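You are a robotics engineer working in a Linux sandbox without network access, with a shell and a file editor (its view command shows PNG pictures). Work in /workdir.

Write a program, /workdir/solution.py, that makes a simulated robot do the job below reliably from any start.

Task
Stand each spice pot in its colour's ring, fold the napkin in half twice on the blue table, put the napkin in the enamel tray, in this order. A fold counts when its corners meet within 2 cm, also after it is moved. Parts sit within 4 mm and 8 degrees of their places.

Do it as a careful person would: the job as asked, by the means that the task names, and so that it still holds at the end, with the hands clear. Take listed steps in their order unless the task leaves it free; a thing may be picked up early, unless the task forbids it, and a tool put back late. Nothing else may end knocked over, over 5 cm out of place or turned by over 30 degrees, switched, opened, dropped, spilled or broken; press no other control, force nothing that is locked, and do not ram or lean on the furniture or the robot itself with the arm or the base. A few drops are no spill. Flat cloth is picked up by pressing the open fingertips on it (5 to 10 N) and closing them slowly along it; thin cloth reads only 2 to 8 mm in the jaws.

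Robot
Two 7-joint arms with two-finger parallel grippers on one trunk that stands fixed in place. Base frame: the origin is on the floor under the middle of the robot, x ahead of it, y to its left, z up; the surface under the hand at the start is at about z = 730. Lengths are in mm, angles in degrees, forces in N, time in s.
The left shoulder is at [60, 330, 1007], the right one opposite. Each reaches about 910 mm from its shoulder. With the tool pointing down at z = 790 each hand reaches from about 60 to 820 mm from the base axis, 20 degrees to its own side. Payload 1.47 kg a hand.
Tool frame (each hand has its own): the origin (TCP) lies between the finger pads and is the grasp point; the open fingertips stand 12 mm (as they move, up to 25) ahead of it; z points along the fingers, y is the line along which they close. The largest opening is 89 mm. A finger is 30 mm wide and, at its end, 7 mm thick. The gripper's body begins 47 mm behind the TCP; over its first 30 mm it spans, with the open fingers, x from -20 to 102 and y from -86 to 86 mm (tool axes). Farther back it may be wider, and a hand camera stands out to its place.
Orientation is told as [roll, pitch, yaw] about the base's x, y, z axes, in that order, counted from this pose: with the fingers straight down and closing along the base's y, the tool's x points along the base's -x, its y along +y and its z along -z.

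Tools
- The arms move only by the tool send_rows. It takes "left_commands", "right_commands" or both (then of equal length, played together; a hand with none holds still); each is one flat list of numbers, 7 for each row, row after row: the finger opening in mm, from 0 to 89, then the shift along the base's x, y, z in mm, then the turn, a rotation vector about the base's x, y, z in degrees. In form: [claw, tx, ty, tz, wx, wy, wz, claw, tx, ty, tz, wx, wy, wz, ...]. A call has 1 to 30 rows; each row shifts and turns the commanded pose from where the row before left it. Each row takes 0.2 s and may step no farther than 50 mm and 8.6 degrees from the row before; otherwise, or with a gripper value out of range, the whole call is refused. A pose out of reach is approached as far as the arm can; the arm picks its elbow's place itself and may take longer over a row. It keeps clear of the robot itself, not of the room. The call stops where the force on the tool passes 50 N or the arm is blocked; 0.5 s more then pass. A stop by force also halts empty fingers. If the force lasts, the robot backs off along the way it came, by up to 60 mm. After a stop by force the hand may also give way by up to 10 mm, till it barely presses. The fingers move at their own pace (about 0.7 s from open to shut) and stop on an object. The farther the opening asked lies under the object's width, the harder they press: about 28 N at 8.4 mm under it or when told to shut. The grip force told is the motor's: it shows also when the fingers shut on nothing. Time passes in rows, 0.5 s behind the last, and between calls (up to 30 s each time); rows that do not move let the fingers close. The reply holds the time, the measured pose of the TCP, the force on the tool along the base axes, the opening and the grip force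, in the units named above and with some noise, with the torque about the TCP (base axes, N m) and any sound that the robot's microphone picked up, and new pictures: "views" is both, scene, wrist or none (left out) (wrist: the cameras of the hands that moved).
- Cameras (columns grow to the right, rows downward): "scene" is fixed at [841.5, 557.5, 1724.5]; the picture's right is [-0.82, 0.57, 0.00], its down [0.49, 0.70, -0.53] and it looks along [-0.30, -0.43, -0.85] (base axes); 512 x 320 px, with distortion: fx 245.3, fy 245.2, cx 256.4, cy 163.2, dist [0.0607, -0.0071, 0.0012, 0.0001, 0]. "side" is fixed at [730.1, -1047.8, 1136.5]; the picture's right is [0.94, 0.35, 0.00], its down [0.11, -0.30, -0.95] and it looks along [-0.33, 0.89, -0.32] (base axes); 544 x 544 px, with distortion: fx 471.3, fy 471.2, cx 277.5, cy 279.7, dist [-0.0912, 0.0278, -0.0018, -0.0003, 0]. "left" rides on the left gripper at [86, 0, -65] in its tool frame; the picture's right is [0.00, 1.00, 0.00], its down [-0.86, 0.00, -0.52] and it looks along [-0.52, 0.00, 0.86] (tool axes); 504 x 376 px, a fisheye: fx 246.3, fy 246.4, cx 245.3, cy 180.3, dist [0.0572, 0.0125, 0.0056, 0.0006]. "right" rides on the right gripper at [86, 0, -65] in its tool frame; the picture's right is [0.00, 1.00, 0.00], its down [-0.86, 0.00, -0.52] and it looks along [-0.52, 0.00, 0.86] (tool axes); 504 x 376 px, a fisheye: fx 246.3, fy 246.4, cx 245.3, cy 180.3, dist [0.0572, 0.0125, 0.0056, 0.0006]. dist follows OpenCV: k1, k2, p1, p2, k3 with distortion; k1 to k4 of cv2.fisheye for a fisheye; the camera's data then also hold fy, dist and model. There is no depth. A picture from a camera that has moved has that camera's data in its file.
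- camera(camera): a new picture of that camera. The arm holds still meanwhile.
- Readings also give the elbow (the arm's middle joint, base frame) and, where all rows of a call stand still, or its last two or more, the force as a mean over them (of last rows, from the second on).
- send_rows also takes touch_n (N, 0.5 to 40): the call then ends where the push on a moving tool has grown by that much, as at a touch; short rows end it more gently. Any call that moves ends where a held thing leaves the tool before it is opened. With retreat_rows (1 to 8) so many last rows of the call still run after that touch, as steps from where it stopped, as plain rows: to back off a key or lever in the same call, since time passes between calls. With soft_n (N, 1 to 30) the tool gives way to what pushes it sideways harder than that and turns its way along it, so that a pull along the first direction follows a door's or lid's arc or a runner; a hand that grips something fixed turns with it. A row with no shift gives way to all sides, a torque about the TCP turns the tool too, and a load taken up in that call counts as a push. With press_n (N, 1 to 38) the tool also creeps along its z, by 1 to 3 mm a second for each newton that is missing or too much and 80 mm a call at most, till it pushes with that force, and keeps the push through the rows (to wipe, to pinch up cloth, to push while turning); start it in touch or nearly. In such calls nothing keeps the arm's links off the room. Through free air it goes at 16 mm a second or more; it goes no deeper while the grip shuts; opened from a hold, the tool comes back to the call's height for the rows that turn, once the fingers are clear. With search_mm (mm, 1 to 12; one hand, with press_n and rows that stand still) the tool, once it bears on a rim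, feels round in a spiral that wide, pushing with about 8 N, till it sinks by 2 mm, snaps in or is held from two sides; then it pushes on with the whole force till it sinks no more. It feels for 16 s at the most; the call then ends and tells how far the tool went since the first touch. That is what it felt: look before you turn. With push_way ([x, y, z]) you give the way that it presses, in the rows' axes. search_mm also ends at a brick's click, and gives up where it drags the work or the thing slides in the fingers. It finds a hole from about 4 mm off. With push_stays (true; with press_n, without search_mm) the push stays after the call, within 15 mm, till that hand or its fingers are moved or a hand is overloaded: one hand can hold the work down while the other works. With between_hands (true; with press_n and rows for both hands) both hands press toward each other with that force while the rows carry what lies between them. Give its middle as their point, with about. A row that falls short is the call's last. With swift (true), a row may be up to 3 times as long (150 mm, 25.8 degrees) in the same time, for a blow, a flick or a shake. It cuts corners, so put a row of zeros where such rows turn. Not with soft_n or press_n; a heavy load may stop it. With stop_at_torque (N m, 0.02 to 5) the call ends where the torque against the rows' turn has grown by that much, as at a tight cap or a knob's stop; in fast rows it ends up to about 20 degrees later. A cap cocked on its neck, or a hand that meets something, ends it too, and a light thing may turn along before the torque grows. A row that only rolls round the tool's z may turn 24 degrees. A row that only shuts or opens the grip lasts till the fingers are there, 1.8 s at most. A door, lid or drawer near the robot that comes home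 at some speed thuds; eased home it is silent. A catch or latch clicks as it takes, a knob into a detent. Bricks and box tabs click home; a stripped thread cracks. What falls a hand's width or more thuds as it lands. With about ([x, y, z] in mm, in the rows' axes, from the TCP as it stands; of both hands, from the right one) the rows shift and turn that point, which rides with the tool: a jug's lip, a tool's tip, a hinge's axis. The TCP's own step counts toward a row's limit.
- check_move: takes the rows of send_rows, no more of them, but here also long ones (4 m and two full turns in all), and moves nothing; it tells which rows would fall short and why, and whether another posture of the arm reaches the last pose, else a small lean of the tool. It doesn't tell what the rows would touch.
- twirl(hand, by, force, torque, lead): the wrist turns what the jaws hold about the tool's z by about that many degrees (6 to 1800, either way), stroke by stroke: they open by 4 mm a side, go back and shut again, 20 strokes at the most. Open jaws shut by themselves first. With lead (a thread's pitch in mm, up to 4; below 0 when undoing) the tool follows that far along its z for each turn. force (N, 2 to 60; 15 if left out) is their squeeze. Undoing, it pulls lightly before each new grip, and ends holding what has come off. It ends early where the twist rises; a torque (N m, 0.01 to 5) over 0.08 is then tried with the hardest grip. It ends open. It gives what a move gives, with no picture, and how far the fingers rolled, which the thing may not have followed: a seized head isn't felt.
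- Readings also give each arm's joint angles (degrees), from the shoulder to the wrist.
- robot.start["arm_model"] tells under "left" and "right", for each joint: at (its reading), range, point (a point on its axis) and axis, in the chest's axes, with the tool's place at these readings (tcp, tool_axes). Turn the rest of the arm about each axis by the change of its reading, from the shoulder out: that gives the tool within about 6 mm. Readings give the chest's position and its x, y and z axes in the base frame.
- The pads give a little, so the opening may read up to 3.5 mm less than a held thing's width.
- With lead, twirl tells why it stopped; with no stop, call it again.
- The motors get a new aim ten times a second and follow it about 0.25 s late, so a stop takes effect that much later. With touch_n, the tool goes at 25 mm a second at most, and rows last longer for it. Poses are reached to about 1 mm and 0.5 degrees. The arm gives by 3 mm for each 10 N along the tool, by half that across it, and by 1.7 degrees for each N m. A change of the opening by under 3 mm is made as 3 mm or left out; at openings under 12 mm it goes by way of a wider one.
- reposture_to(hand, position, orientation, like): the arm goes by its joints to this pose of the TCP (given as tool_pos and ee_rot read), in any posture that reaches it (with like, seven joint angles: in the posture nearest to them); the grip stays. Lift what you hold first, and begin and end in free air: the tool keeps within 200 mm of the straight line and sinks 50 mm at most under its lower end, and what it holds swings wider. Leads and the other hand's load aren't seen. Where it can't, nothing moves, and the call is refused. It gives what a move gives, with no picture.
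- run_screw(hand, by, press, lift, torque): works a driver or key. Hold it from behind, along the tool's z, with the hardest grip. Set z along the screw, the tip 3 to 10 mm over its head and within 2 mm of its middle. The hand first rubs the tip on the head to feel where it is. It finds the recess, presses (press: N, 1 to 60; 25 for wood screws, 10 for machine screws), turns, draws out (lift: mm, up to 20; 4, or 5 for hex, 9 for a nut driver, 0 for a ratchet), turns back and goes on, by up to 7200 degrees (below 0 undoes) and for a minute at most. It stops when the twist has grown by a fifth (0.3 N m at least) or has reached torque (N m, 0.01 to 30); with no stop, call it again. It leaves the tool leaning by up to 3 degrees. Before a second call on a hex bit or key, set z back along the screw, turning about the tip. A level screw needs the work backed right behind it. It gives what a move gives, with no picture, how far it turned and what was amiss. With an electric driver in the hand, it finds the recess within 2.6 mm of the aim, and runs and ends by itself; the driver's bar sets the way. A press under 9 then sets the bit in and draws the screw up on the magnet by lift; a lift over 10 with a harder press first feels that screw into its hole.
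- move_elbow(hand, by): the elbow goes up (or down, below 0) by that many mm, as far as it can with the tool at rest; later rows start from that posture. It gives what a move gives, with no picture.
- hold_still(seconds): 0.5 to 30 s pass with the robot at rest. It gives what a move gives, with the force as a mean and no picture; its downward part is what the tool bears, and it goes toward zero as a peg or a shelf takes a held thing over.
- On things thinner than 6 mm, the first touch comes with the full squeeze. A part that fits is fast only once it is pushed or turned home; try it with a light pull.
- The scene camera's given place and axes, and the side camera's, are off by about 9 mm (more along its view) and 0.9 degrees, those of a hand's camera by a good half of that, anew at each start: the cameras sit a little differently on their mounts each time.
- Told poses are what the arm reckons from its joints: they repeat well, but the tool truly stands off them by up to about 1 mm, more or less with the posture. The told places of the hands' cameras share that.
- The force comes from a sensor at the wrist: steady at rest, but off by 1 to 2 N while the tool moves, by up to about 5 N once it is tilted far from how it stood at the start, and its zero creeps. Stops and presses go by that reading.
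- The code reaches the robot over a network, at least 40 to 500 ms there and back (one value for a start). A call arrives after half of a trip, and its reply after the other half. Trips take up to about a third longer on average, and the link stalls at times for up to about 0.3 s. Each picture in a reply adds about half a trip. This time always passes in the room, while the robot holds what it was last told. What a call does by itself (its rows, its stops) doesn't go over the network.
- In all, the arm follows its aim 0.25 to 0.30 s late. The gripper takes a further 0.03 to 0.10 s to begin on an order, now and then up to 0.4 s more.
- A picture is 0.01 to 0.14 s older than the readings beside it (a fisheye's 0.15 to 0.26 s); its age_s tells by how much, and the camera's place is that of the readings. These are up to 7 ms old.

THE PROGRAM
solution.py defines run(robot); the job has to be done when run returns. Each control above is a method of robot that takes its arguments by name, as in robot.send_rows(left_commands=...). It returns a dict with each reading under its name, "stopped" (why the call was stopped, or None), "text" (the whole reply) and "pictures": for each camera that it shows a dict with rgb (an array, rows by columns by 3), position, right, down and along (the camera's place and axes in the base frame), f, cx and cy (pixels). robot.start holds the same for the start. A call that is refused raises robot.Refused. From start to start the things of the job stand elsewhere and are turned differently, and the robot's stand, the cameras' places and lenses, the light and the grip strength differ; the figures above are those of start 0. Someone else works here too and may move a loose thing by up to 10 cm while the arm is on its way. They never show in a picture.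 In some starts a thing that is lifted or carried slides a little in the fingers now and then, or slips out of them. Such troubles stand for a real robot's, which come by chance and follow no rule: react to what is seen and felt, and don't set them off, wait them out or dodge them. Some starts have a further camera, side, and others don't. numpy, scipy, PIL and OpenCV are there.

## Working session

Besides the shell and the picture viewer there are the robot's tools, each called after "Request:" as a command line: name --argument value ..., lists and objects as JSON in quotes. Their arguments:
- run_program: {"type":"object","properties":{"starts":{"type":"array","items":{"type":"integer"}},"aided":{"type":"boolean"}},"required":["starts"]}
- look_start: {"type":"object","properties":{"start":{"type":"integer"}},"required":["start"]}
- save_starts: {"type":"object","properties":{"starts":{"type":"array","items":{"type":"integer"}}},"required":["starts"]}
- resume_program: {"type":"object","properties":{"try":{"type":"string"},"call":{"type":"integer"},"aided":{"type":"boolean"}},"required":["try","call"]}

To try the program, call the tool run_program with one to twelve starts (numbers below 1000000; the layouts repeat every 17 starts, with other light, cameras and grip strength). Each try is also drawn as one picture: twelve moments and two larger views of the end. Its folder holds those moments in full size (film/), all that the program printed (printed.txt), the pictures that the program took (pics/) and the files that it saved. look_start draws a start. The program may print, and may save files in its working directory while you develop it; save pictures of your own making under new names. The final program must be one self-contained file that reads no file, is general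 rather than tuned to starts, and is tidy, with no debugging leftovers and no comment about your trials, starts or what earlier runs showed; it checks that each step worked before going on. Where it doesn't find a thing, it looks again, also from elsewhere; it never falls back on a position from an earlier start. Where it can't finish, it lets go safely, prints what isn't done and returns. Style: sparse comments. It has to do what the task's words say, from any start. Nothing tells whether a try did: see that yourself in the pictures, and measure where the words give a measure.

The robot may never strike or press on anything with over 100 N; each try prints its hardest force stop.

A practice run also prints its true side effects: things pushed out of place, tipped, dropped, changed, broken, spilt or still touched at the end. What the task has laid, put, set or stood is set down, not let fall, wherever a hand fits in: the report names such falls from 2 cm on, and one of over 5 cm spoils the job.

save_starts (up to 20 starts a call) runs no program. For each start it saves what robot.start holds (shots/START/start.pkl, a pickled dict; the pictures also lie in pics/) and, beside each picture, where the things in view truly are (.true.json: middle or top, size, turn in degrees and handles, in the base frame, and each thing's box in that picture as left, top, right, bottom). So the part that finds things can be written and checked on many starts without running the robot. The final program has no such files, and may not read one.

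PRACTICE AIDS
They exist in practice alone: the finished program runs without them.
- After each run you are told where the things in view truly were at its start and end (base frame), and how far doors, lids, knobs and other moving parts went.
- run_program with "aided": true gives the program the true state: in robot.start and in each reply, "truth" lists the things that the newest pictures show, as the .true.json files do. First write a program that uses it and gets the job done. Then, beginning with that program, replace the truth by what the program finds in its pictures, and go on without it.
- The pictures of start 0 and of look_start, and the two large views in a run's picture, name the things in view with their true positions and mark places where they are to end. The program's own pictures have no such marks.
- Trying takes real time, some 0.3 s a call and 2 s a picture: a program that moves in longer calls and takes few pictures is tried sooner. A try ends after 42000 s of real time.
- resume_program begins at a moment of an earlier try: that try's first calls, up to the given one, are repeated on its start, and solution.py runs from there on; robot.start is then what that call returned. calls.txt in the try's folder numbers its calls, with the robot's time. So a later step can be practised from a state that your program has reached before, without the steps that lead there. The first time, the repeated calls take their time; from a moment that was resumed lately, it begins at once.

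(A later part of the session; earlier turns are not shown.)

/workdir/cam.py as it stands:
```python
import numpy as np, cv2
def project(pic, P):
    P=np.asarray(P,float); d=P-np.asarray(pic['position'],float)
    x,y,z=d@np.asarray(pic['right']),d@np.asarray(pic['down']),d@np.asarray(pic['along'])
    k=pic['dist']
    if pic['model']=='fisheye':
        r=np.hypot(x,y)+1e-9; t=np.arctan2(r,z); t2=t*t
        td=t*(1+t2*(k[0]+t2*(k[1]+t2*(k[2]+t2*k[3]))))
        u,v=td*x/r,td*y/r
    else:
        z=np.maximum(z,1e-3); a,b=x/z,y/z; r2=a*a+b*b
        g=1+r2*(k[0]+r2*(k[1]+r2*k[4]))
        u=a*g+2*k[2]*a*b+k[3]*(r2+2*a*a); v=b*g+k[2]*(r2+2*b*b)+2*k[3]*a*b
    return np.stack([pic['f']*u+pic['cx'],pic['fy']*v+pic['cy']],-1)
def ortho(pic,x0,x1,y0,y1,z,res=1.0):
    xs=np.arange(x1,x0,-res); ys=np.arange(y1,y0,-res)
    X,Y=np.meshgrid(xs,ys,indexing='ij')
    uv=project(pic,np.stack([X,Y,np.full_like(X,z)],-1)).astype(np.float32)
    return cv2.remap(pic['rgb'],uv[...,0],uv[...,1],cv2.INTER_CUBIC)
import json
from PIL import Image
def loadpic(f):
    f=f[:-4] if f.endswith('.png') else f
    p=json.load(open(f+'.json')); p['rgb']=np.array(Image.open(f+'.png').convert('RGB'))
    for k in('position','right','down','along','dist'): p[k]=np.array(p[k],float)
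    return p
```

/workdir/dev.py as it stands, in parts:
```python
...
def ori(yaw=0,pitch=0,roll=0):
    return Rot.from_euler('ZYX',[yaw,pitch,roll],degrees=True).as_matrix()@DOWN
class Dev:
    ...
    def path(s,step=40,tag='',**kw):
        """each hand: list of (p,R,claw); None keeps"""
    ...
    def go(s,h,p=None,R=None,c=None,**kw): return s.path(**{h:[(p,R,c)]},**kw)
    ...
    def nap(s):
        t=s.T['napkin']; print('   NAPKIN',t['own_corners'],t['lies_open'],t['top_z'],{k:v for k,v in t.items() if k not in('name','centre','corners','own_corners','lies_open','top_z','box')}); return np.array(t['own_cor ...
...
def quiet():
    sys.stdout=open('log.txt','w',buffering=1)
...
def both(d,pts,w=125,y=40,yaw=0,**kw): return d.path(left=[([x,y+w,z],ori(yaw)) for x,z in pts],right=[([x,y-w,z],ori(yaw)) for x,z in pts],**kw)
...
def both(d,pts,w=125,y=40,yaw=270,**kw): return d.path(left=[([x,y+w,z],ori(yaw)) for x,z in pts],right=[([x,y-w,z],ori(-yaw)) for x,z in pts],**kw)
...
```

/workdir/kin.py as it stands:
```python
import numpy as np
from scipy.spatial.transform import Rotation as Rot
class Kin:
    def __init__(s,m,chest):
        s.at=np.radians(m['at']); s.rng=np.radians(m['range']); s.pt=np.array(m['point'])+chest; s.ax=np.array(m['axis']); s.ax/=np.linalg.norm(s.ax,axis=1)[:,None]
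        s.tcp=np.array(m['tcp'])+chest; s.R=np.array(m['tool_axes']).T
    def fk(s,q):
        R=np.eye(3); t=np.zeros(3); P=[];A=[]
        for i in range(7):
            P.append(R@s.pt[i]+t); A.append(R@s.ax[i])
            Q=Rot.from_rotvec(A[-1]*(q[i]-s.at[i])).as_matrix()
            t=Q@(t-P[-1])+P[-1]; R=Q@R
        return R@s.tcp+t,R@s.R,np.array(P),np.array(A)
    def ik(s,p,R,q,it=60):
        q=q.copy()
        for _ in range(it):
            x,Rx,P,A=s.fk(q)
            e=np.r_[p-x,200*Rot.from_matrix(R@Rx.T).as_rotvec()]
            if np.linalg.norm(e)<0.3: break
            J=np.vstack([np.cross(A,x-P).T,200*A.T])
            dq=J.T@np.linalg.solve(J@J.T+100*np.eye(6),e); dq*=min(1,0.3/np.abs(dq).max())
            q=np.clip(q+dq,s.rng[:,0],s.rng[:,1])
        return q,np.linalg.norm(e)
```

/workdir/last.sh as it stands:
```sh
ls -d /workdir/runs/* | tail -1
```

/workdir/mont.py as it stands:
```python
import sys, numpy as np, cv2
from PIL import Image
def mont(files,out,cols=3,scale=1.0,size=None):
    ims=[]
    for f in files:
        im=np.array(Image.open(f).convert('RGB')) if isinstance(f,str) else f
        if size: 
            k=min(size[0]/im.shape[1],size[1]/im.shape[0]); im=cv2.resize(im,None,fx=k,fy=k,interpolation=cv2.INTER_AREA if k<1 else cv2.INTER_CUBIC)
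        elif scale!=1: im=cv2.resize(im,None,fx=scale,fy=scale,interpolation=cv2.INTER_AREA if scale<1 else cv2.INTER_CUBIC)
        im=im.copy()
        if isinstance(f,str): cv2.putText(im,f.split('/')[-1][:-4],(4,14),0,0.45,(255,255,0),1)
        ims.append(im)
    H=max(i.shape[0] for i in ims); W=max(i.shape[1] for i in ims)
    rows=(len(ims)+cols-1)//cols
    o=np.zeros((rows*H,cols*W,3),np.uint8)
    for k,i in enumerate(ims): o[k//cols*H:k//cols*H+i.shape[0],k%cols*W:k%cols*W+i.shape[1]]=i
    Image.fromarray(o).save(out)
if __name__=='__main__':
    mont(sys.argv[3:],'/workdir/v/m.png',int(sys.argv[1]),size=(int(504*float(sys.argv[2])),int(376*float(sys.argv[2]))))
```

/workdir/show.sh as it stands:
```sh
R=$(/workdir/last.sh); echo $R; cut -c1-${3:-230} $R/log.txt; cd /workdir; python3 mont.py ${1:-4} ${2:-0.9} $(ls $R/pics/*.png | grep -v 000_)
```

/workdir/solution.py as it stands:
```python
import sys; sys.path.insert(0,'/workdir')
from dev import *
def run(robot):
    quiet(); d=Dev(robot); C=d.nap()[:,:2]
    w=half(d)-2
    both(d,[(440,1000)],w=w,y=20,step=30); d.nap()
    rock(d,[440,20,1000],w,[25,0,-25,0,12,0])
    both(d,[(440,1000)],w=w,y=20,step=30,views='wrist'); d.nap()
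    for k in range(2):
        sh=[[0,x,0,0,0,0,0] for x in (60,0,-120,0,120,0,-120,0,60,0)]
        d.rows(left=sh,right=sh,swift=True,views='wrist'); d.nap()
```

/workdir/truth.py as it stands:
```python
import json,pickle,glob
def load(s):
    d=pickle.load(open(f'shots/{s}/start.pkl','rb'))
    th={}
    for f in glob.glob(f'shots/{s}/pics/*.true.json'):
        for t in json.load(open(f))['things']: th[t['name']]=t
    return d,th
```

View /workdir/v/m.png

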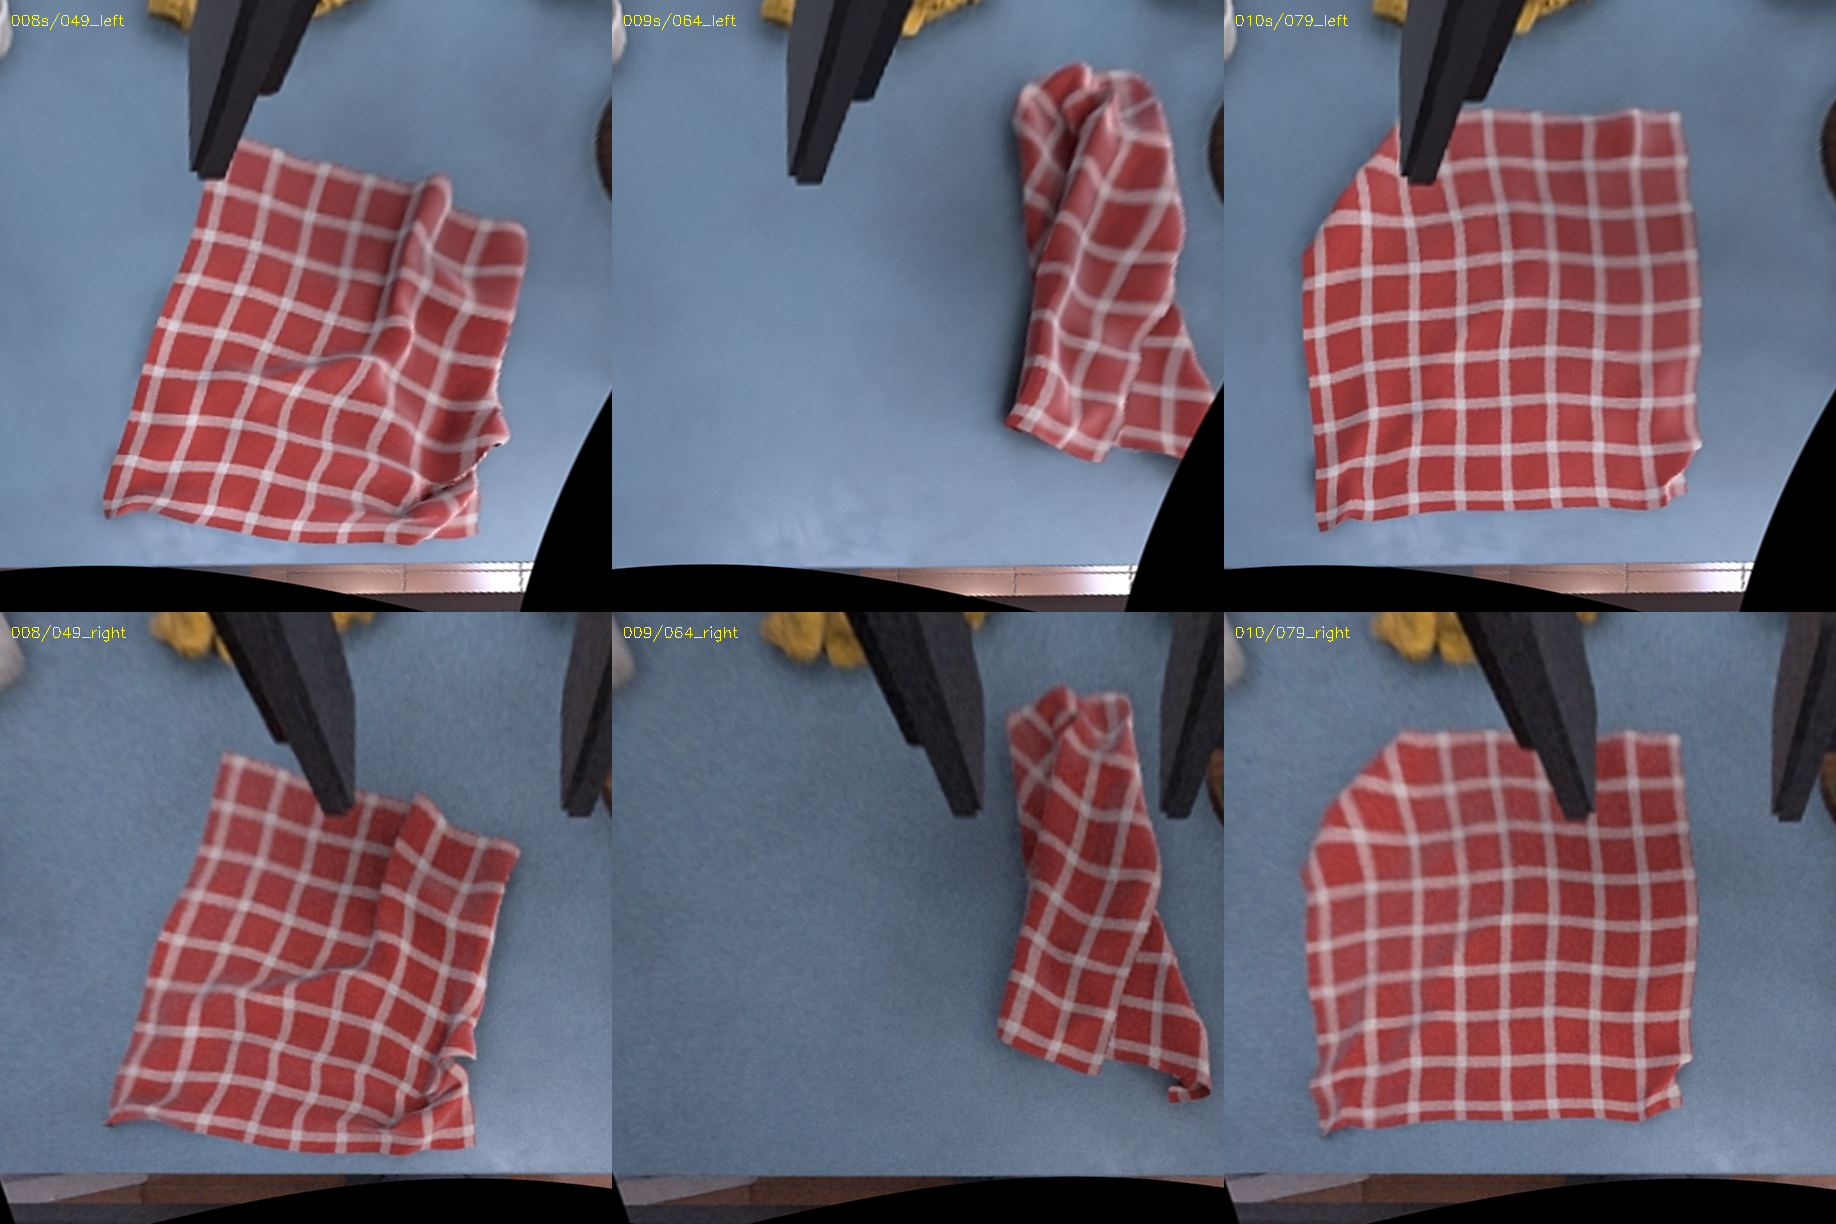

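```bash
cd /workdir && cat > lat.py <<'E'
import numpy as np, cv2
from scipy import ndimage as ndi
from cam import *
def top_view(pic,x0,x1,y0,y1,z=731,res=1.0):
    X,Y=np.meshgrid(np.arange(x0,x1,res),np.arange(y0,y1,res),indexing='ij')
    uv=project(pic,np.stack([X,Y,np.full_like(X,z)],-1)).astype(np.float32)
    return cv2.remap(pic['rgb'].astype(np.float32),uv[...,0],uv[...,1],cv2.INTER_CUBIC).clip(0,255)
def cloth_mask(im):
    L=np.log(cv2.GaussianBlur(im,(0,0),1.0)+6)
    rb=L[...,0]-L[...,2]; rg=L[...,0]-L[...,1]; gb=L[...,1]-L[...,2]
    red=(rg>0.4)&(gb<0.25)
    red=ndi.binary_opening(red,iterations=2)
    near=cv2.dilate(red.astype(np.uint8),cv2.getStructuringElement(cv2.MORPH_ELLIPSE,(33,33)))>0
    m=near&(rb>-0.08)&(im.sum(-1)>150)&(gb<0.25)
    m=ndi.binary_fill_holes(ndi.binary_opening(m,iterations=1))
    lab,n=ndi.label(m); k=1+np.argmax(ndi.sum(red,lab,range(1,n+1)))
    return lab==k,rg
def cells(mask,rg):
    w=mask.astype(np.float32); loc=cv2.GaussianBlur(rg*w,(0,0),12)/(cv2.GaussianBlur(w,(0,0),12)+1e-6)
    c=ndi.binary_opening(mask&(rg>0.85*loc),iterations=2)
    lab,n=ndi.label(c); out=[]
    for k,s in enumerate(ndi.find_objects(lab)):
        P=np.argwhere(lab[s]==k+1)+[s[0].start,s[1].start]
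        if not 350<len(P)<1500: continue
        (cx,cy),(a,b),ang=cv2.minAreaRect(P.astype(np.float32))
        if min(a,b)<13 or max(a,b)>46: continue
        out.append((*P.mean(0),np.radians(ang),len(P)/((a+1)*(b+1)),len(P)))
    return np.array(out)
def lattice(C,pitch=40):
    P=C[:,:2]; best={}; used=set()
    for s in np.argsort(-C[:,3]):
        if s in used: continue
        u=pitch*np.array([np.cos(C[s,2]),np.sin(C[s,2])]); G={(0,0):s}; B={(0,0):np.array([u,[-u[1],u[0]]])}; todo=[(0,0)]
        while todo:
            ij=todo.pop(0)
            for ax,sg in((0,1),(0,-1),(1,1),(1,-1)):
                nb=(ij[0]+sg*(ax==0),ij[1]+sg*(ax==1))
                if nb in G: continue
                d=np.linalg.norm(P-(P[G[ij]]+sg*B[ij][ax]),axis=1); k=int(d.argmin())
                if d[k]>11 or k in G.values(): continue
                G[nb]=k; b=B[ij].copy(); v=sg*(P[k]-P[G[ij]])+b[ax]; b[ax]=pitch*v/np.linalg.norm(v); B[nb]=b; todo.append(nb)
        used|=set(G.values())
        if len(G)>len(best): best=G
    return {ij:P[k] for ij,k in best.items()}
E
cat > t3.py <<'E'
from lat import *; from mont import mont
np.set_printoptions(precision=0,suppress=True,linewidth=200)
ims=[]
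for f in ['008_start5/pics/049_left','010_start5/pics/079_left','011_start5/pics/095_right','011_start5/pics/095_left']:
    im=top_view(loadpic('runs/'+f),160,680,-240,280); m,rg=cloth_mask(im); C=cells(m,rg); G=lattice(C)
    o=im.astype(np.uint8).copy(); cv2.drawContours(o,cv2.findContours(m.astype(np.uint8),0,1)[0],-1,(0,255,0),1)
    # orient
    for r in range(4):
        d=np.mean([G[i+1,j]-G[i,j] for i,j in G if (i+1,j) in G],0)
        if d[0]>28: break
        G={(j,-i):p for (i,j),p in G.items()}
    i0=min(i for i,j in G); j1=max(j for i,j in G); G={(i-i0,j-j1+7):p for (i,j),p in G.items()}
    S=np.full((8,8),np.nan)
    for (i,j),p in G.items():
        for q in((i+1,j),(i,j+1)):
            if q in G: cv2.line(o,tuple(p[::-1].astype(int)),tuple(G[q][::-1].astype(int)),(255,255,0),1)
        if all(q in G for q in((i+1,j),(i,j+1),(i+1,j+1))) and 0<=i<8 and 0<=j<8:
            a=G[i+1,j]+G[i+1,j+1]-p-G[i,j+1]; b=G[i,j+1]+G[i+1,j+1]-p-G[i+1,j]; S[i,j]=np.degrees(np.arcsin(a@b/np.linalg.norm(a)/np.linalg.norm(b)))
    print(f,len(G)); print(S[6::-1,6::-1]); ims.append(o[::-1,::-1].copy())
mont(ims,'v/m.png',4,scale=0.9)
E
python3 t3.py
```

```text
008_start5/pics/049_left 54
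[[  5.   1.  -3. -21.  28.   1.  nan]
 [  1.   3.  -0. -19.  19.  -2.  nan]
 [ -9.  -4. -11. -19.  23.   2.  nan]
 [-13.  -7. -14. -11.   9.   3.  nan]
 [-14.  -7. -17. -12.  -0.  13.  nan]
 [-15.  -8.   0.   0.   7.  16.  nan]
 [-16. -13.  -7.  -8.  nan  nan  nan]]
010_start5/pics/079_left 61
[[ nan  nan  nan   4.  11.   2.  -1.]
 [ -6.  10.  -1.   5.  12.   9.   2.]
 [ -5.  -3.  -6.  -2.   9.   9.   1.]
 [ -9.  -5.  -8.  -7.   1.   3.  -4.]
 [ -7.  -4.  -6.  -7.  -2.   3.  -5.]
 [-10.  -7.   1.  -2.   1.   5.  -3.]
 [-13. -12.  -3.  -2.  -0.   7.  -2.]]
011_start5/pics/095_right 58
[[ nan  -1.  -0.   5.  11.   6.   3.]
 [ nan  -4.  -1.   5.  13.  10.   4.]
 [ -8.  -2.  -4.  -1.   8.  10.   4.]
 [-10.  -5.  -8.  -8.   1.   5.  -1.]
 [ -9.   1.   0.  -6.  -1.   2.  -4.]
 [ nan  nan  -3.  -7.  -5.  nan  nan]
 [ nan  nan  -6.  -5.  -3.  nan  nan]]
011_start5/pics/095_left 59
[[  1.   2.  -1.  11.   8.   1.  -1.]
 [  0.   4.   2.   5.  13.   9.   2.]
 [ -8.  -3.  -5.  -2.   9.  10.   4.]
 [-11.  -5.  -8.  -7.  -1.  -2.  nan]
 [ -8.  -3.  -5.  -5.  nan  nan  nan]
 [-12.  -2.   5.   5.  nan  nan  nan]
 [-22. -17. -13. -17. -17.  -9.  nan]]
```

View /workdir/v/m.png

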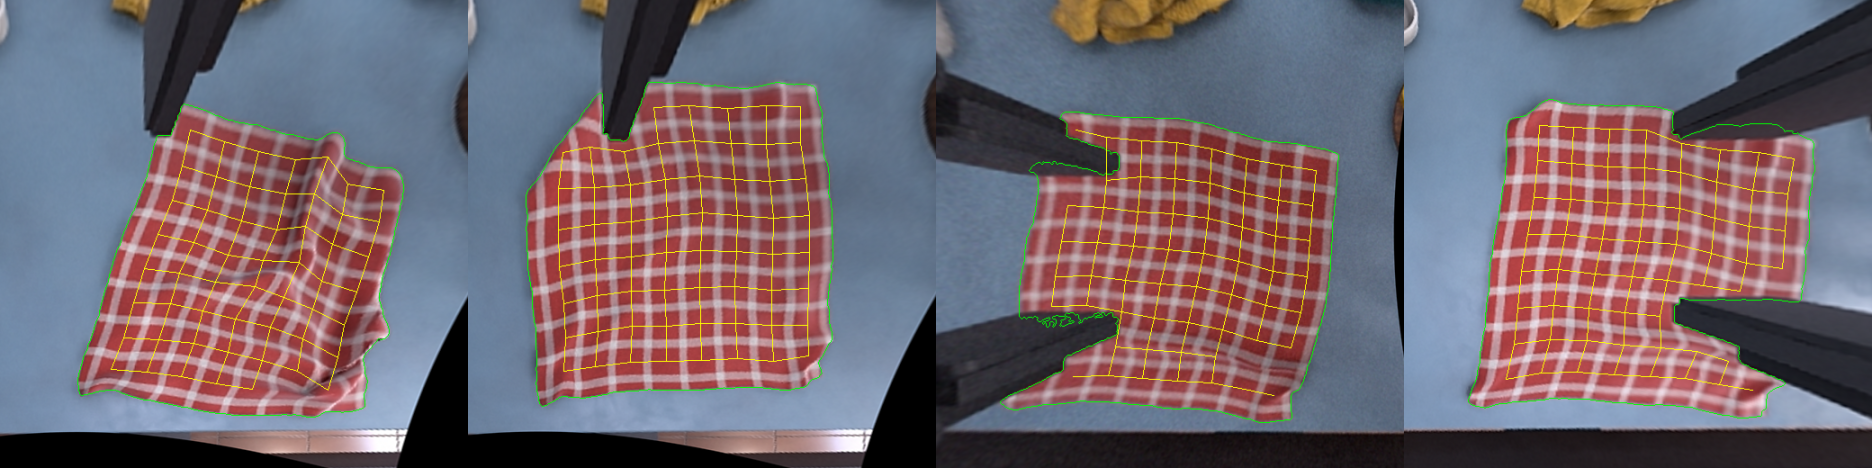

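```bash
cd /workdir && ls runs/003_start5/pics/*.png runs/004_start5/pics/*.png runs/005_start5/pics/*.png runs/006_start5/pics/*.png runs/002_start1/pics/*.png | tr '\n' ' '; cat runs/005_start5/solution.py runs/006_start5/solution.py; python3 mont.py 4 0.9 $(ls runs/004_start5/pics/*left.png | head -3) $(ls runs/005_start5/pics/*left.png | head -3)  $(ls runs/006_start5/pics/*.png | head -6)
```

```text
runs/002_start1/pics/000_left.png runs/002_start1/pics/000_right.png runs/002_start1/pics/000_scene.png runs/002_start1/pics/000_side.png runs/002_start1/pics/001_left.png runs/002_start1/pics/001_right.png runs/002_start1/pics/002_left.png runs/002_start1/pics/002_right.png runs/002_start1/pics/003_left.png runs/002_start1/pics/003_right.png runs/002_start1/pics/005_left.png runs/002_start1/pics/005_right.png runs/002_start1/pics/005_scene.png runs/003_start5/pics/000_left.png runs/003_start5/pics/000_right.png runs/003_start5/pics/000_scene.png runs/003_start5/pics/000_side.png runs/003_start5/pics/038_left.png runs/004_start5/pics/000_left.png runs/004_start5/pics/000_right.png runs/004_start5/pics/000_scene.png runs/004_start5/pics/000_side.png runs/004_start5/pics/007_left.png runs/004_start5/pics/008_left.png runs/004_start5/pics/010_side.png runs/004_start5/pics/013_side.png runs/004_start5/pics/014_left.png runs/004_start5/pics/016_side.png runs/004_start5/pics/017_left.png runs/004_start5/pics/018_scene.png runs/005_start5/pics/000_left.png runs/005_start5/pics/000_right.png runs/005_start5/pics/000_scene.png runs/005_start5/pics/000_side.png runs/005_start5/pics/004_left.png runs/005_start5/pics/007_left.png runs/005_start5/pics/008_left.png runs/005_start5/pics/010_side.png runs/005_start5/pics/013_side.png runs/005_start5/pics/014_left.png runs/005_start5/pics/016_side.png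 runs/005_start5/pics/017_left.png runs/005_start5/pics/018_scene.png runs/006_start5/pics/015_left.png runs/006_start5/pics/019_scene.png runs/006_start5/pics/023_left.png import sys; sys.path.insert(0,'/workdir')
from dev import *
def run(robot):
    quiet(); d=Dev(robot); h='left'
    C=d.nap(); c=C.mean(0)
    u=(c-C[1])[:2]; u/=np.linalg.norm(u)
    d.go('right',[420,-150,900],ori(-10))
    d.pinch(h,C[1][:2]+u*52,np.degrees(np.arctan2(u[1],u[0]))-90+0,c=50,look=True)
    d.cam('left'); d.nap()
    p=d.pose(h)[0]
    d.go(h,p+[0,0,100],views='wrist'); d.nap()
    if d.r['left_finger_gap']<0.3: return
    d.go(h,[600,290,1150]); d.cam('side'); d.nap()
    d.go(h,[450,150,1220]); d.cam('side'); d.cam('left'); d.nap()
    d.path(left=[([520,250,1150],),([300,100,800],)]); d.cam('side'); d.cam('left'); d.cam('scene'); d.nap()
import sys; sys.path.insert(0,'/workdir')
from dev import *
def run(robot):
    quiet(); d=Dev(robot); h='left'
    d.path(left=[([400,290,1140],ori(5))],right=[([330,-150,1000],ori(0))]); d.nap()
    d.path(left=[([400,250,1090],),([400,130,1000],),([400,-20,840],),([400,-100,775],)],step=30); d.nap()
    d.cam('scene')
    d.go(h,[400,-105,760],c=0); d.go(h,c=50); d.go(h,[400,-110,800]);  d.go(h,[300,50,1000],views='wrist'); d.nap()
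```

View /workdir/v/m.png

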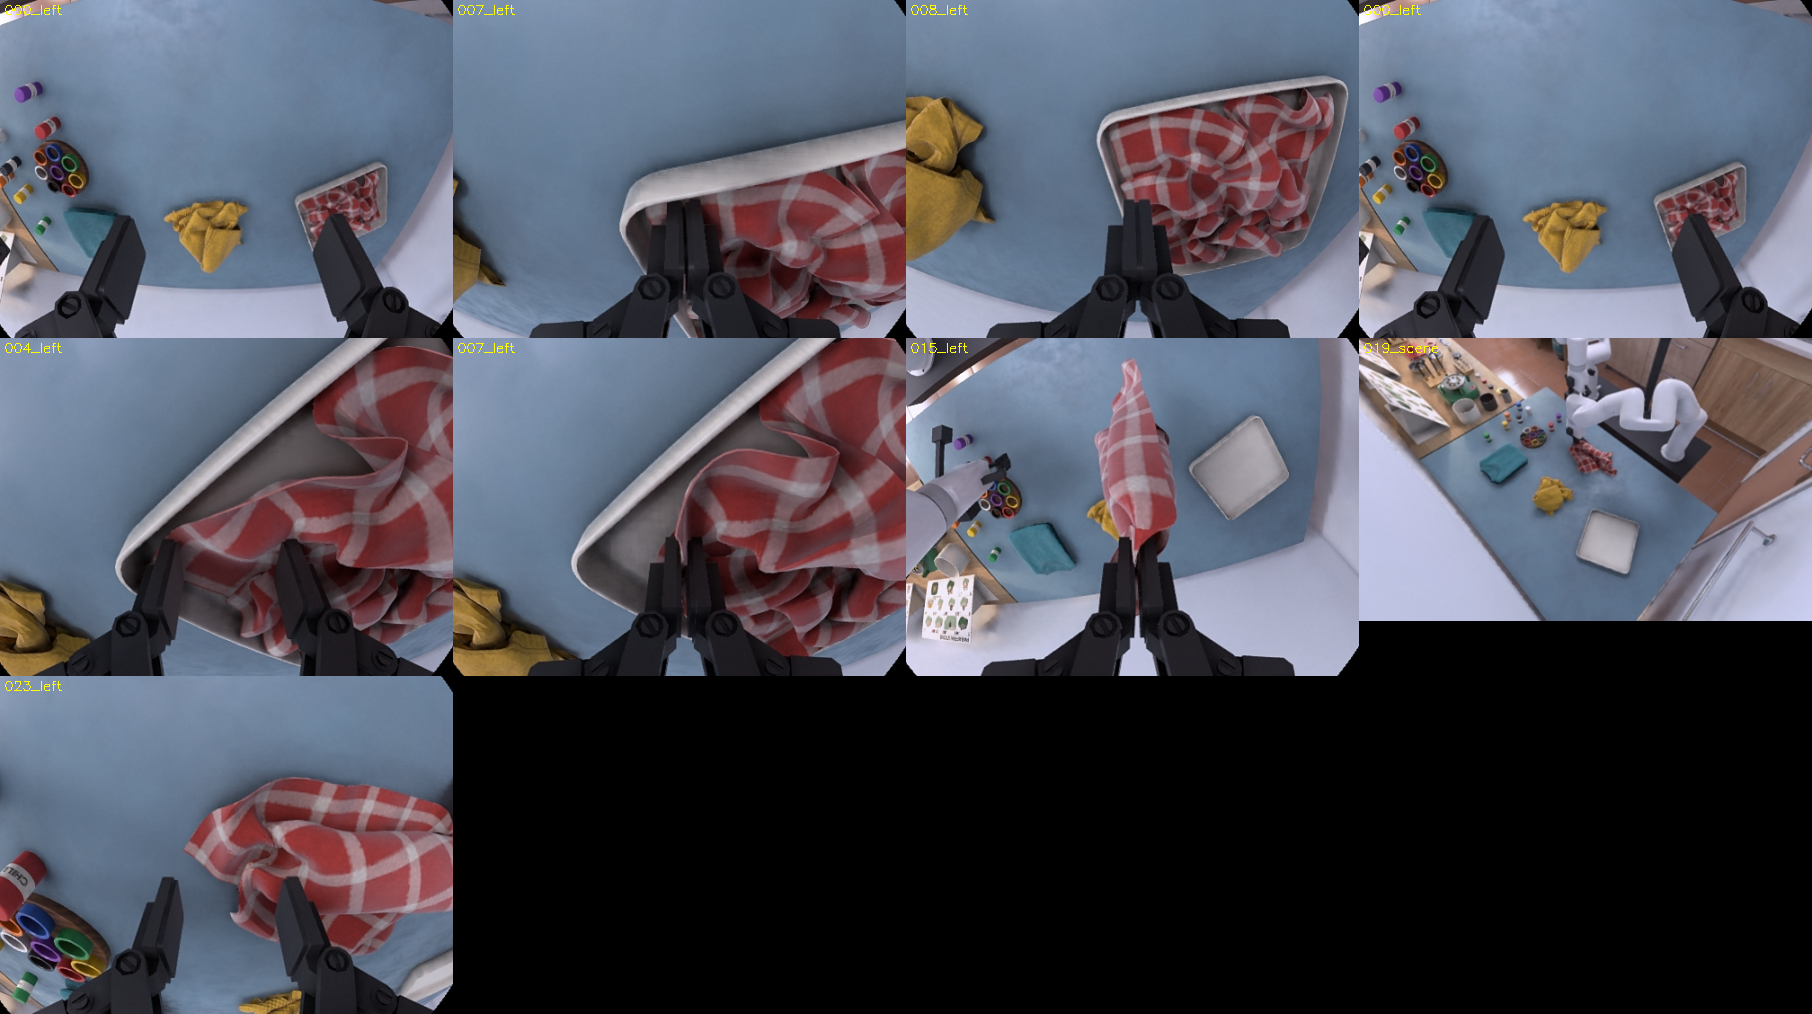

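```bash
cd /workdir && python3 - <<'E'
from truth import load
for s in range(17):
    d,t=load(s); tr=t.get('linen tray') or t.get('enamel tray')
    print(s,'table',t['blue table']['top'][:2],'tray',(tr.get('top') or tr['centre'])[:2],tr['yaw'],'stand',t['spice stand']['centre'][:2], 'L',d['left_tool_pos'],d['left_ee_rot'],'R',d['right_tool_pos'],d['right_ee_rot'])
E
cat > solution.py <<'E'
import sys; sys.path.insert(0,'/workdir')
from dev import *
def run(robot):
    quiet(); d=Dev(robot); C=d.nap()[:,:2]; c=C.mean(0)
    print(d.r['left_joint angles'],d.r['right_joint angles'])
    for y in(90,180,270): both(d,[(400,980)],w=250,yaw=y,y=50)
    print(d.r['left_joint angles'],d.r['right_joint angles'])
    d.go('left',[c[0],c[1]-130,900],views='wrist')
    d.go('left',[c[0]-130,c[1],900],ori(180),views='wrist')
    d.go('left',[c[0],c[1]+130,900],ori(90),views='wrist')
    d.go('left',[c[0],c[1]+130,950],ori(180)); d.go('left',[c[0],c[1]+130,950],ori(270))
E
```

```text
0 table [640.0, -5.0] tray [673.0, 318.0] -67.0 stand [447.0, -171.0] L [442.0, 135.0, 999.4] [0.0, 0.1, -0.1] R [410.3, -214.0, 1064.8] [0.0, 0.0, 0.0]
1 table [640.0, -55.0] tray [484.0, 248.0] -69.0 stand [430.0, -190.0] L [382.9, 82.8, 1070.2] [0.0, 0.0, 0.0] R [551.9, -340.0, 996.0] [0.0, -0.1, -0.2]
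2 table [640.0, -155.0] tray [524.0, 129.0] -102.0 stand [514.0, -298.0] L [462.4, -14.8, 1049.5] [0.0, 0.0, 0.0] R [445.3, -471.0, 1019.8] [0.0, -0.1, 0.0]
3 table [640.0, 45.0] tray [632.0, 366.0] -53.0 stand [390.0, -183.0] L [432.2, 165.4, 1054.9] [0.0, 0.0, 0.0] R [592.0, -306.0, 978.2] [0.1, 0.1, 0.1]
4 table [640.0, -55.0] tray [493.0, 372.0] -86.0 stand [520.0, -180.0] L [460.6, 46.7, 997.1] [0.0, 0.0, 0.0] R [475.3, -283.2, 998.9] [0.0, -0.1, 0.1]
5 table [640.0, 45.0] tray [681.0, 411.0] -64.0 stand [548.0, -306.0] L [381.1, 91.6, 1066.8] [-0.1, -0.1, 0.1] R [496.7, -255.2, 1012.5] [0.1, 0.0, 0.1]
6 table [640.0, -55.0] tray [566.0, 313.0] -121.0 stand [494.0, -321.0] L [382.1, 85.7, 1072.8] [0.0, 0.0, 0.0] R [379.9, -264.4, 1078.7] [-0.1, 0.0, -0.1]
7 table [690.0, 45.0] tray [682.0, 400.0] -87.0 stand [459.0, -118.0] L [422.7, 186.8, 1057.8] [0.1, 0.0, -0.2] R [449.0, -227.1, 1007.0] [0.1, 0.0, -0.2]
8 table [640.0, -105.0] tray [590.0, 306.0] -89.0 stand [463.0, -309.0] L [462.4, 21.5, 994.1] [0.0, 0.0, 0.0] R [269.1, -671.4, 1079.9] [0.0, 0.0, 0.0]
9 table [640.0, 45.0] tray [666.0, 388.0] -107.0 stand [365.0, -83.0] L [490.6, 209.3, 973.3] [0.0, 0.0, -0.1] R [504.2, -172.5, 979.3] [0.0, 0.0, 0.1]
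10 table [640.0, 45.0] tray [452.0, 312.0] -109.0 stand [487.0, -155.0] L [423.6, 186.1, 1050.4] [0.0, 0.0, 0.1] R [412.9, -208.2, 1030.5] [0.0, 0.0, 0.0]
11 table [690.0, -55.0] tray [529.0, 266.0] -104.0 stand [595.0, -375.0] L [390.8, 26.9, 1065.7] [0.0, 0.0, 0.0] R [279.6, -664.9, 1048.0] [0.0, 0.0, 0.0]
12 table [740.0, 45.0] tray [659.0, 418.0] -116.0 stand [512.0, -254.0] L [437.0, 152.2, 1025.3] [0.0, 0.0, 0.0] R [325.8, -629.8, 998.8] [0.0, 0.0, 0.0]
13 table [690.0, -5.0] tray [521.0, 295.0] -88.0 stand [417.0, -263.0] L [450.7, 105.3, 975.7] [0.0, 0.0, 0.1] R [322.1, -632.7, 1016.9] [0.0, 0.0, -0.1]
14 table [690.0, -105.0] tray [693.0, 186.0] -98.0 stand [465.0, -260.0] L [462.2, 27.2, 1036.6] [-0.2, -0.2, 0.0] R [447.3, -458.8, 1005.1] [0.1, -0.1, 0.1]
15 table [740.0, -55.0] tray [638.0, 304.0] -98.0 stand [650.0, -391.0] L [458.3, 62.1, 994.5] [0.1, 0.1, -0.1] R [392.4, -245.5, 1078.7] [0.0, -0.1, 0.0]
16 table [640.0, -55.0] tray [527.0, 278.0] -88.0 stand [515.0, -252.0] L [459.2, 62.3, 1000.7] [-0.2, 0.0, 0.2] R [418.3, -367.8, 1027.8] [0.0, 0.0, 0.1]
```

Request:
run_program --starts '[13]' --aided true

```text
start 13: the program ran to its end; ended at 22 s after 8 calls; force stops 0; side effects: none; picture: runs/022_start13/film.png
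truly, at the start (base frame, mm): spice stand middle [417.0, -263.0, 743.0], turned -81.0 degrees; salt pot middle [539.0, -377.0, 758.0], turned 176.0 degrees; pepper pot middle [856.0, -465.0, 758.0], turned 2.0 degrees; chilli pot middle [788.0, -598.0, 758.0], turned 139.0 degrees; turmeric pot middle [568.0, -492.0, 758.0], turned 66.0 degrees; coriander pot middle [636.0, -505.0, 758.0], turned 23.0 degrees; cumin pot middle [630.0, -433.0, 758.0], turned 44.0 degrees; ginger pot middle [567.0, -432.0, 758.0], turned -78.0 degrees; cloves pot middle [570.0, -147.0, 758.0], turned -159.0 degrees; napkin middle [519.0, 296.0, 749.0], its own corners [[436.0, 386.0, 735.0], [416.0, 179.0, 735.0], [586.0, 182.0, 735.0], [610.0, 402.0, 735.0]], 39% lying open; blue table top [690.0, -5.0, 730.0], turned -90.0 degrees; linen tray top [521.0, 295.0, 734.0], turned -88.0 degrees; enamel tray middle [521.0, 295.0, 742.0], turned -88.0 degrees; inner sleeve middle [520.0, -715.0, 767.0], turned 0.0 degrees; flame spreader middle [505.0, -810.0, 743.0], turned 0.0 degrees; yellow t-shirt middle [780.0, 3.0, 763.0], its own corners (two of the hem, then the upper outer ends) [[727.0, -76.0, 732.0], [707.0, 99.0, 735.0], [775.0, 70.0, 731.0], [783.0, -19.0, 731.0]], the middle of its top edge [797.0, 67.0, 732.0], 18% lying open
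truly, at the end (base frame, mm): spice stand middle [417.0, -263.0, 743.0], turned -81.0 degrees; salt pot middle [539.0, -377.0, 758.0], turned 176.0 degrees; pepper pot middle [856.0, -465.0, 758.0], turned 2.0 degrees; chilli pot middle [788.0, -598.0, 758.0], turned 139.0 degrees; turmeric pot middle [568.0, -492.0, 758.0], turned 66.0 degrees; coriander pot middle [636.0, -505.0, 758.0], turned 23.0 degrees; cumin pot middle [630.0, -433.0, 758.0], turned 44.0 degrees; ginger pot middle [567.0, -432.0, 758.0], turned -78.0 degrees; cloves pot middle [570.0, -147.0, 758.0], turned -159.0 degrees; napkin middle [519.0, 296.0, 749.0], its own corners [[436.0, 386.0, 735.0], [416.0, 179.0, 735.0], [586.0, 182.0, 735.0], [610.0, 402.0, 735.0]], 39% lying open; blue table top [690.0, -5.0, 730.0], turned -90.0 degrees; linen tray top [521.0, 295.0, 734.0], turned -88.0 degrees; enamel tray middle [521.0, 295.0, 742.0], turned -88.0 degrees
```

```bash
cd /workdir && ./show.sh 3 1.2
```

```text
/workdir/runs/022_start13
   NAPKIN [[436.0, 386.0, 735.0], [416.0, 179.0, 735.0], [586.0, 182.0, 735.0], [610.0, 402.0, 735.0]] 0.39 786.0 {}
[28.6, -3.8, 1.3, 119.8, 0.1, 64.0, -150.1] [-20.2, -16.7, -25.7, 124.0, -7.5, 71.3, 137.6]
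 (1.9s) t 2.8  | l [408.8, 267.5, 979.1] y75.0 F[0.2, 0.0, -0.2] gap 88.8 g0.0 | r [382.2, -302.4, 988.3] y-68.8 F[-0.1, 0.1, -0.2] gap 88.8 g0.0
     > right hand out of reach, approached as far as the arm can: row 10 (row 10: joint 2, 7 at its end (1 is at the shoulder); short by 31.0 mm and 6.0 degrees)
 (0.6s) t 3.7  | l [408.3, 269.7, 980.0] y82.5 F[0.4, 0.0, -0.2] gap 88.8 g0.1 | r [381.4, -302.4, 989.9] y-69.2 F[-0.1, 0.1, -0.3] gap 88.8 g0.1
     > right hand out of reach, approached as far as the arm can: row 1 (row 1: joint 2, 7 at its end (1 is at the shoulder); short by 8.0 mm and 8.0 degrees)
 (3.3s) t 8.6  | l [399.6, 296.3, 980.1] y-74.7 F[0.0, 0.2, -0.1] gap 88.8 g0.0 | r [397.4, -203.7, 981.3] y82.8 F[0.1, 0.1, -0.1] gap 88.8 g0.0
     > left hand out of reach, approached as far as the arm can: row 21 (row 21: joint 2, 7 at its end (1 is at the shoulder); short by 2.0 mm and 8.0 degrees)
[136.4, -115.8, -32.0, 128.6, -74.6, 150.6, -175.4] [-84.9, -91.8, 52.3, 128.4, 66.2, 119.9, 58.1]
 (1.4s) t 9.5  | l [403.9, 289.5, 977.3] y-74.7 F[0.2, 0.0, -0.2] gap 88.8 g0.0
     > left hand out of reach, approached as far as the arm can: row 1 (row 1: joint 2, 7 at its end (1 is at the shoulder); short by 30.0 mm and 0.0 degrees)
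 (1.1s) t 10.5  | l [403.4, 288.7, 978.5] y-74.7 F[0.0, 0.2, -0.3] gap 88.8 g0.0
     > left hand out of reach, approached as far as the arm can: row 1 (row 1: joint 2, 7 at its end (1 is at the shoulder); short by 6.0 mm and 7.0 degrees)
 (3.4s) t 15.5  | l [511.8, 417.0, 900.2] y90.1 F[0.1, -0.3, -0.1] gap 88.8 g0.1
 (1.9s) t 18.7  | l [512.6, 417.2, 949.8] y179.9 F[0.2, 0.2, -0.3] gap 88.8 g0.0
 (1.8s) t 21.8  | l [511.3, 416.9, 950.1] y-90.0 F[0.3, 0.2, 0.0] gap 88.8 g0.1
```

View /workdir/v/m.png

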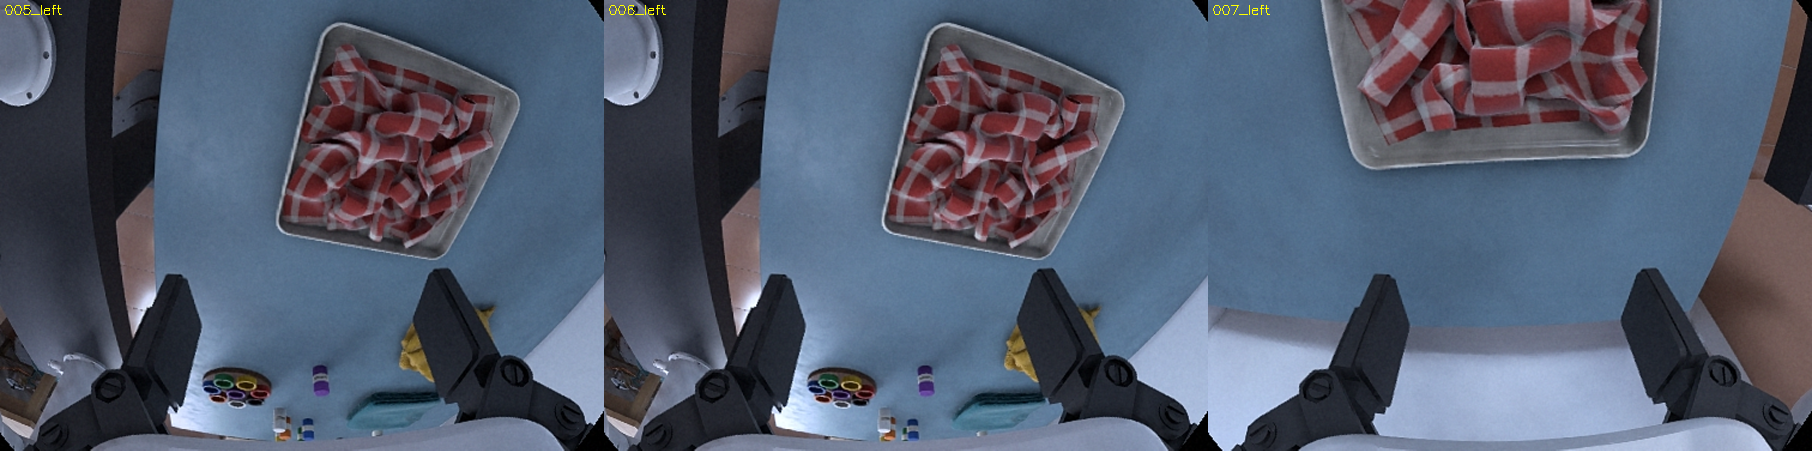

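```bash
cd /workdir && python3 - <<'E'
from truth import load; import numpy as np
from kin import Kin
np.set_printoptions(precision=2,suppress=True,linewidth=200)
d,t=load(13)
print([k for k in d if k not in('pictures','arm_model','text')])
print({k:(v if k!='rgb' else v.shape) for k,v in d['pictures']['left'].items()})
for h in('left','right'):
    m=d['arm_model'][h]; print(h,m['at'],m['range'])
    K=Kin(m,np.array(d['chest position'])); x,R,P,A=K.fk(np.zeros(7)); print(x); print(R); print(np.c_[P,A])
E
cat runs/002_start1/solution.py | head -30
```

```text
['stopped', 't', 'left_tool_pos', 'left_ee_rot', 'left_contact_force', 'left_wrist_torque', 'left_finger_gap', 'left_gripper_force', 'left_joint angles', 'left_elbow', 'right_tool_pos', 'right_ee_rot', 'right_contact_force', 'right_wrist_torque', 'right_finger_gap', 'right_gripper_force', 'right_joint angles', 'right_elbow', 'chest position', 'chest axes']
{'position': array([ 364.4,  104.2, 1039.9]), 'right': array([-0.,  1.,  0.]), 'down': array([0.86, 0.  , 0.52]), 'along': array([ 0.52,  0.  , -0.86]), 'f': 246.3, 'cx': 245.3, 'cy': 180.3, 'fy': 246.4, 'dist': array([0.06, 0.01, 0.01, 0.  ]), 'model': 'fisheye', 'age_s': 0.227, 'rgb': (376, 504, 3)}
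left [28.62, -3.83, 1.28, 119.8, 0.06, 64.03, -150.08] [[-175.0, 175.0], [-116.0, 118.0], [-175.0, 175.0], [-3.0, 181.0], [-175.0, 175.0], [-95.0, 178.0], [-175.0, 175.0]]
[ -41.03  329.98 1889.44]
[[-1. -0.  0.]
 [ 0. -1. -0.]
 [ 0. -0.  1.]]
[[  60.1   330.   1007.1     0.      0.     -1.  ]
 [  60.1   330.   1007.1    -0.      1.      0.  ]
 [  60.07  330.02 1300.06    0.      0.     -1.  ]
 [ 112.56  330.02 1300.15   -0.      1.      0.  ]
 [  35.05  329.97 1642.64    0.      0.     -1.  ]
 [  35.05  329.97 1642.64   -0.      1.      0.  ]
 [ -41.01  330.   1739.63   -0.      0.     -1.  ]]
right [-20.17, -16.66, -25.75, 124.0, -7.52, 71.28, 137.57] [[-175.0, 175.0], [-116.0, 118.0], [-175.0, 175.0], [-3.0, 181.0], [-175.0, 175.0], [-95.0, 178.0], [-175.0, 175.0]]
[ -40.9  -330.09 1889.45]
[[-1. -0. -0.]
 [ 0. -1. -0.]
 [-0. -0.  1.]]
[[  60.1  -330.   1007.1     0.      0.      1.  ]
 [  60.1  -330.   1007.1    -0.      1.      0.  ]
 [  60.04 -329.97 1300.12   -0.      0.      1.  ]
 [ 112.63 -329.99 1300.14   -0.      1.     -0.  ]
 [  35.12 -330.01 1642.61   -0.      0.      1.  ]
 [  35.12 -330.01 1642.61    0.      1.     -0.  ]
 [ -40.9  -330.   1739.65   -0.     -0.      1.  ]]
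import numpy as np, pickle, os, time, sys
from scipy.spatial.transform import Rotation as Rot
DOWN=np.diag([-1.,1,-1])
def ori(yaw=0,pitch=0):
    return Rot.from_euler('ZY',[yaw,pitch],degrees=True).as_matrix()@DOWN
def run(robot):
    print(os.getcwd(), sys.version, [a for a in dir(robot) if not a.startswith('_')])
    st={'r':robot.start}
    def pose(h):
        r=st['r']; return np.array(r[h+'_tool_pos']),Rot.from_euler('xyz',r[h+'_ee_rot'],degrees=True).as_matrix()@DOWN
    def go(goals,claw=89,**kw):
        n=1;D={}
        for h,(p,R) in goals.items():
            p0,R0=pose(h); d=np.array(p)-p0; w=Rot.from_matrix(R@R0.T).as_rotvec(degrees=True)
            D[h]=(d,w); n=max(n,int(np.ceil(np.linalg.norm(d)/40)),int(np.ceil(np.linalg.norm(w)/8)))
        t=time.time()
        st['r']=robot.send_rows(**{h+'_commands':[claw,*(d/n),*(w/n)]*n for h,(d,w) in D.items()},**kw)
        print(n,'rows',round(time.time()-t,2),'s real; t',st['r']['t'],st['r']['stopped'],[(h,np.round(pose(h)[0]-goals[h][0],1),st['r'][h+'_ee_rot'],st['r'][h+'_joint angles']) for h in goals])
        return st['r']
    T={t['name']:t for t in robot.start['truth']}
    tr=np.array(T['linen tray']['top']); sd=np.array(T['spice stand']['centre'])
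    r=go({'left':(tr+[40,0,200],ori(0,20)),'right':(sd+[0,0,100],ori(0,10))},views='wrist')
    print(r['text']); print(list(r))
    r=go({'left':(tr+[-40,0,100],ori(0,0)),'right':(sd+[0,0,60],ori(0,0))},views='wrist')
    pot=np.array(T['cumin pot']['centre'])
    r=go({'left':(tr+[0,-80,100],ori(0,0)),'right':(pot+[0,0,90],ori(0,0))},claw=45,views='wrist')
    r=go({'left':(tr+[0,60,100],ori(0,0)),'right':(pot+[0,0,90],ori(90,0))},claw=0,views='both')
    print(r['text'])
```

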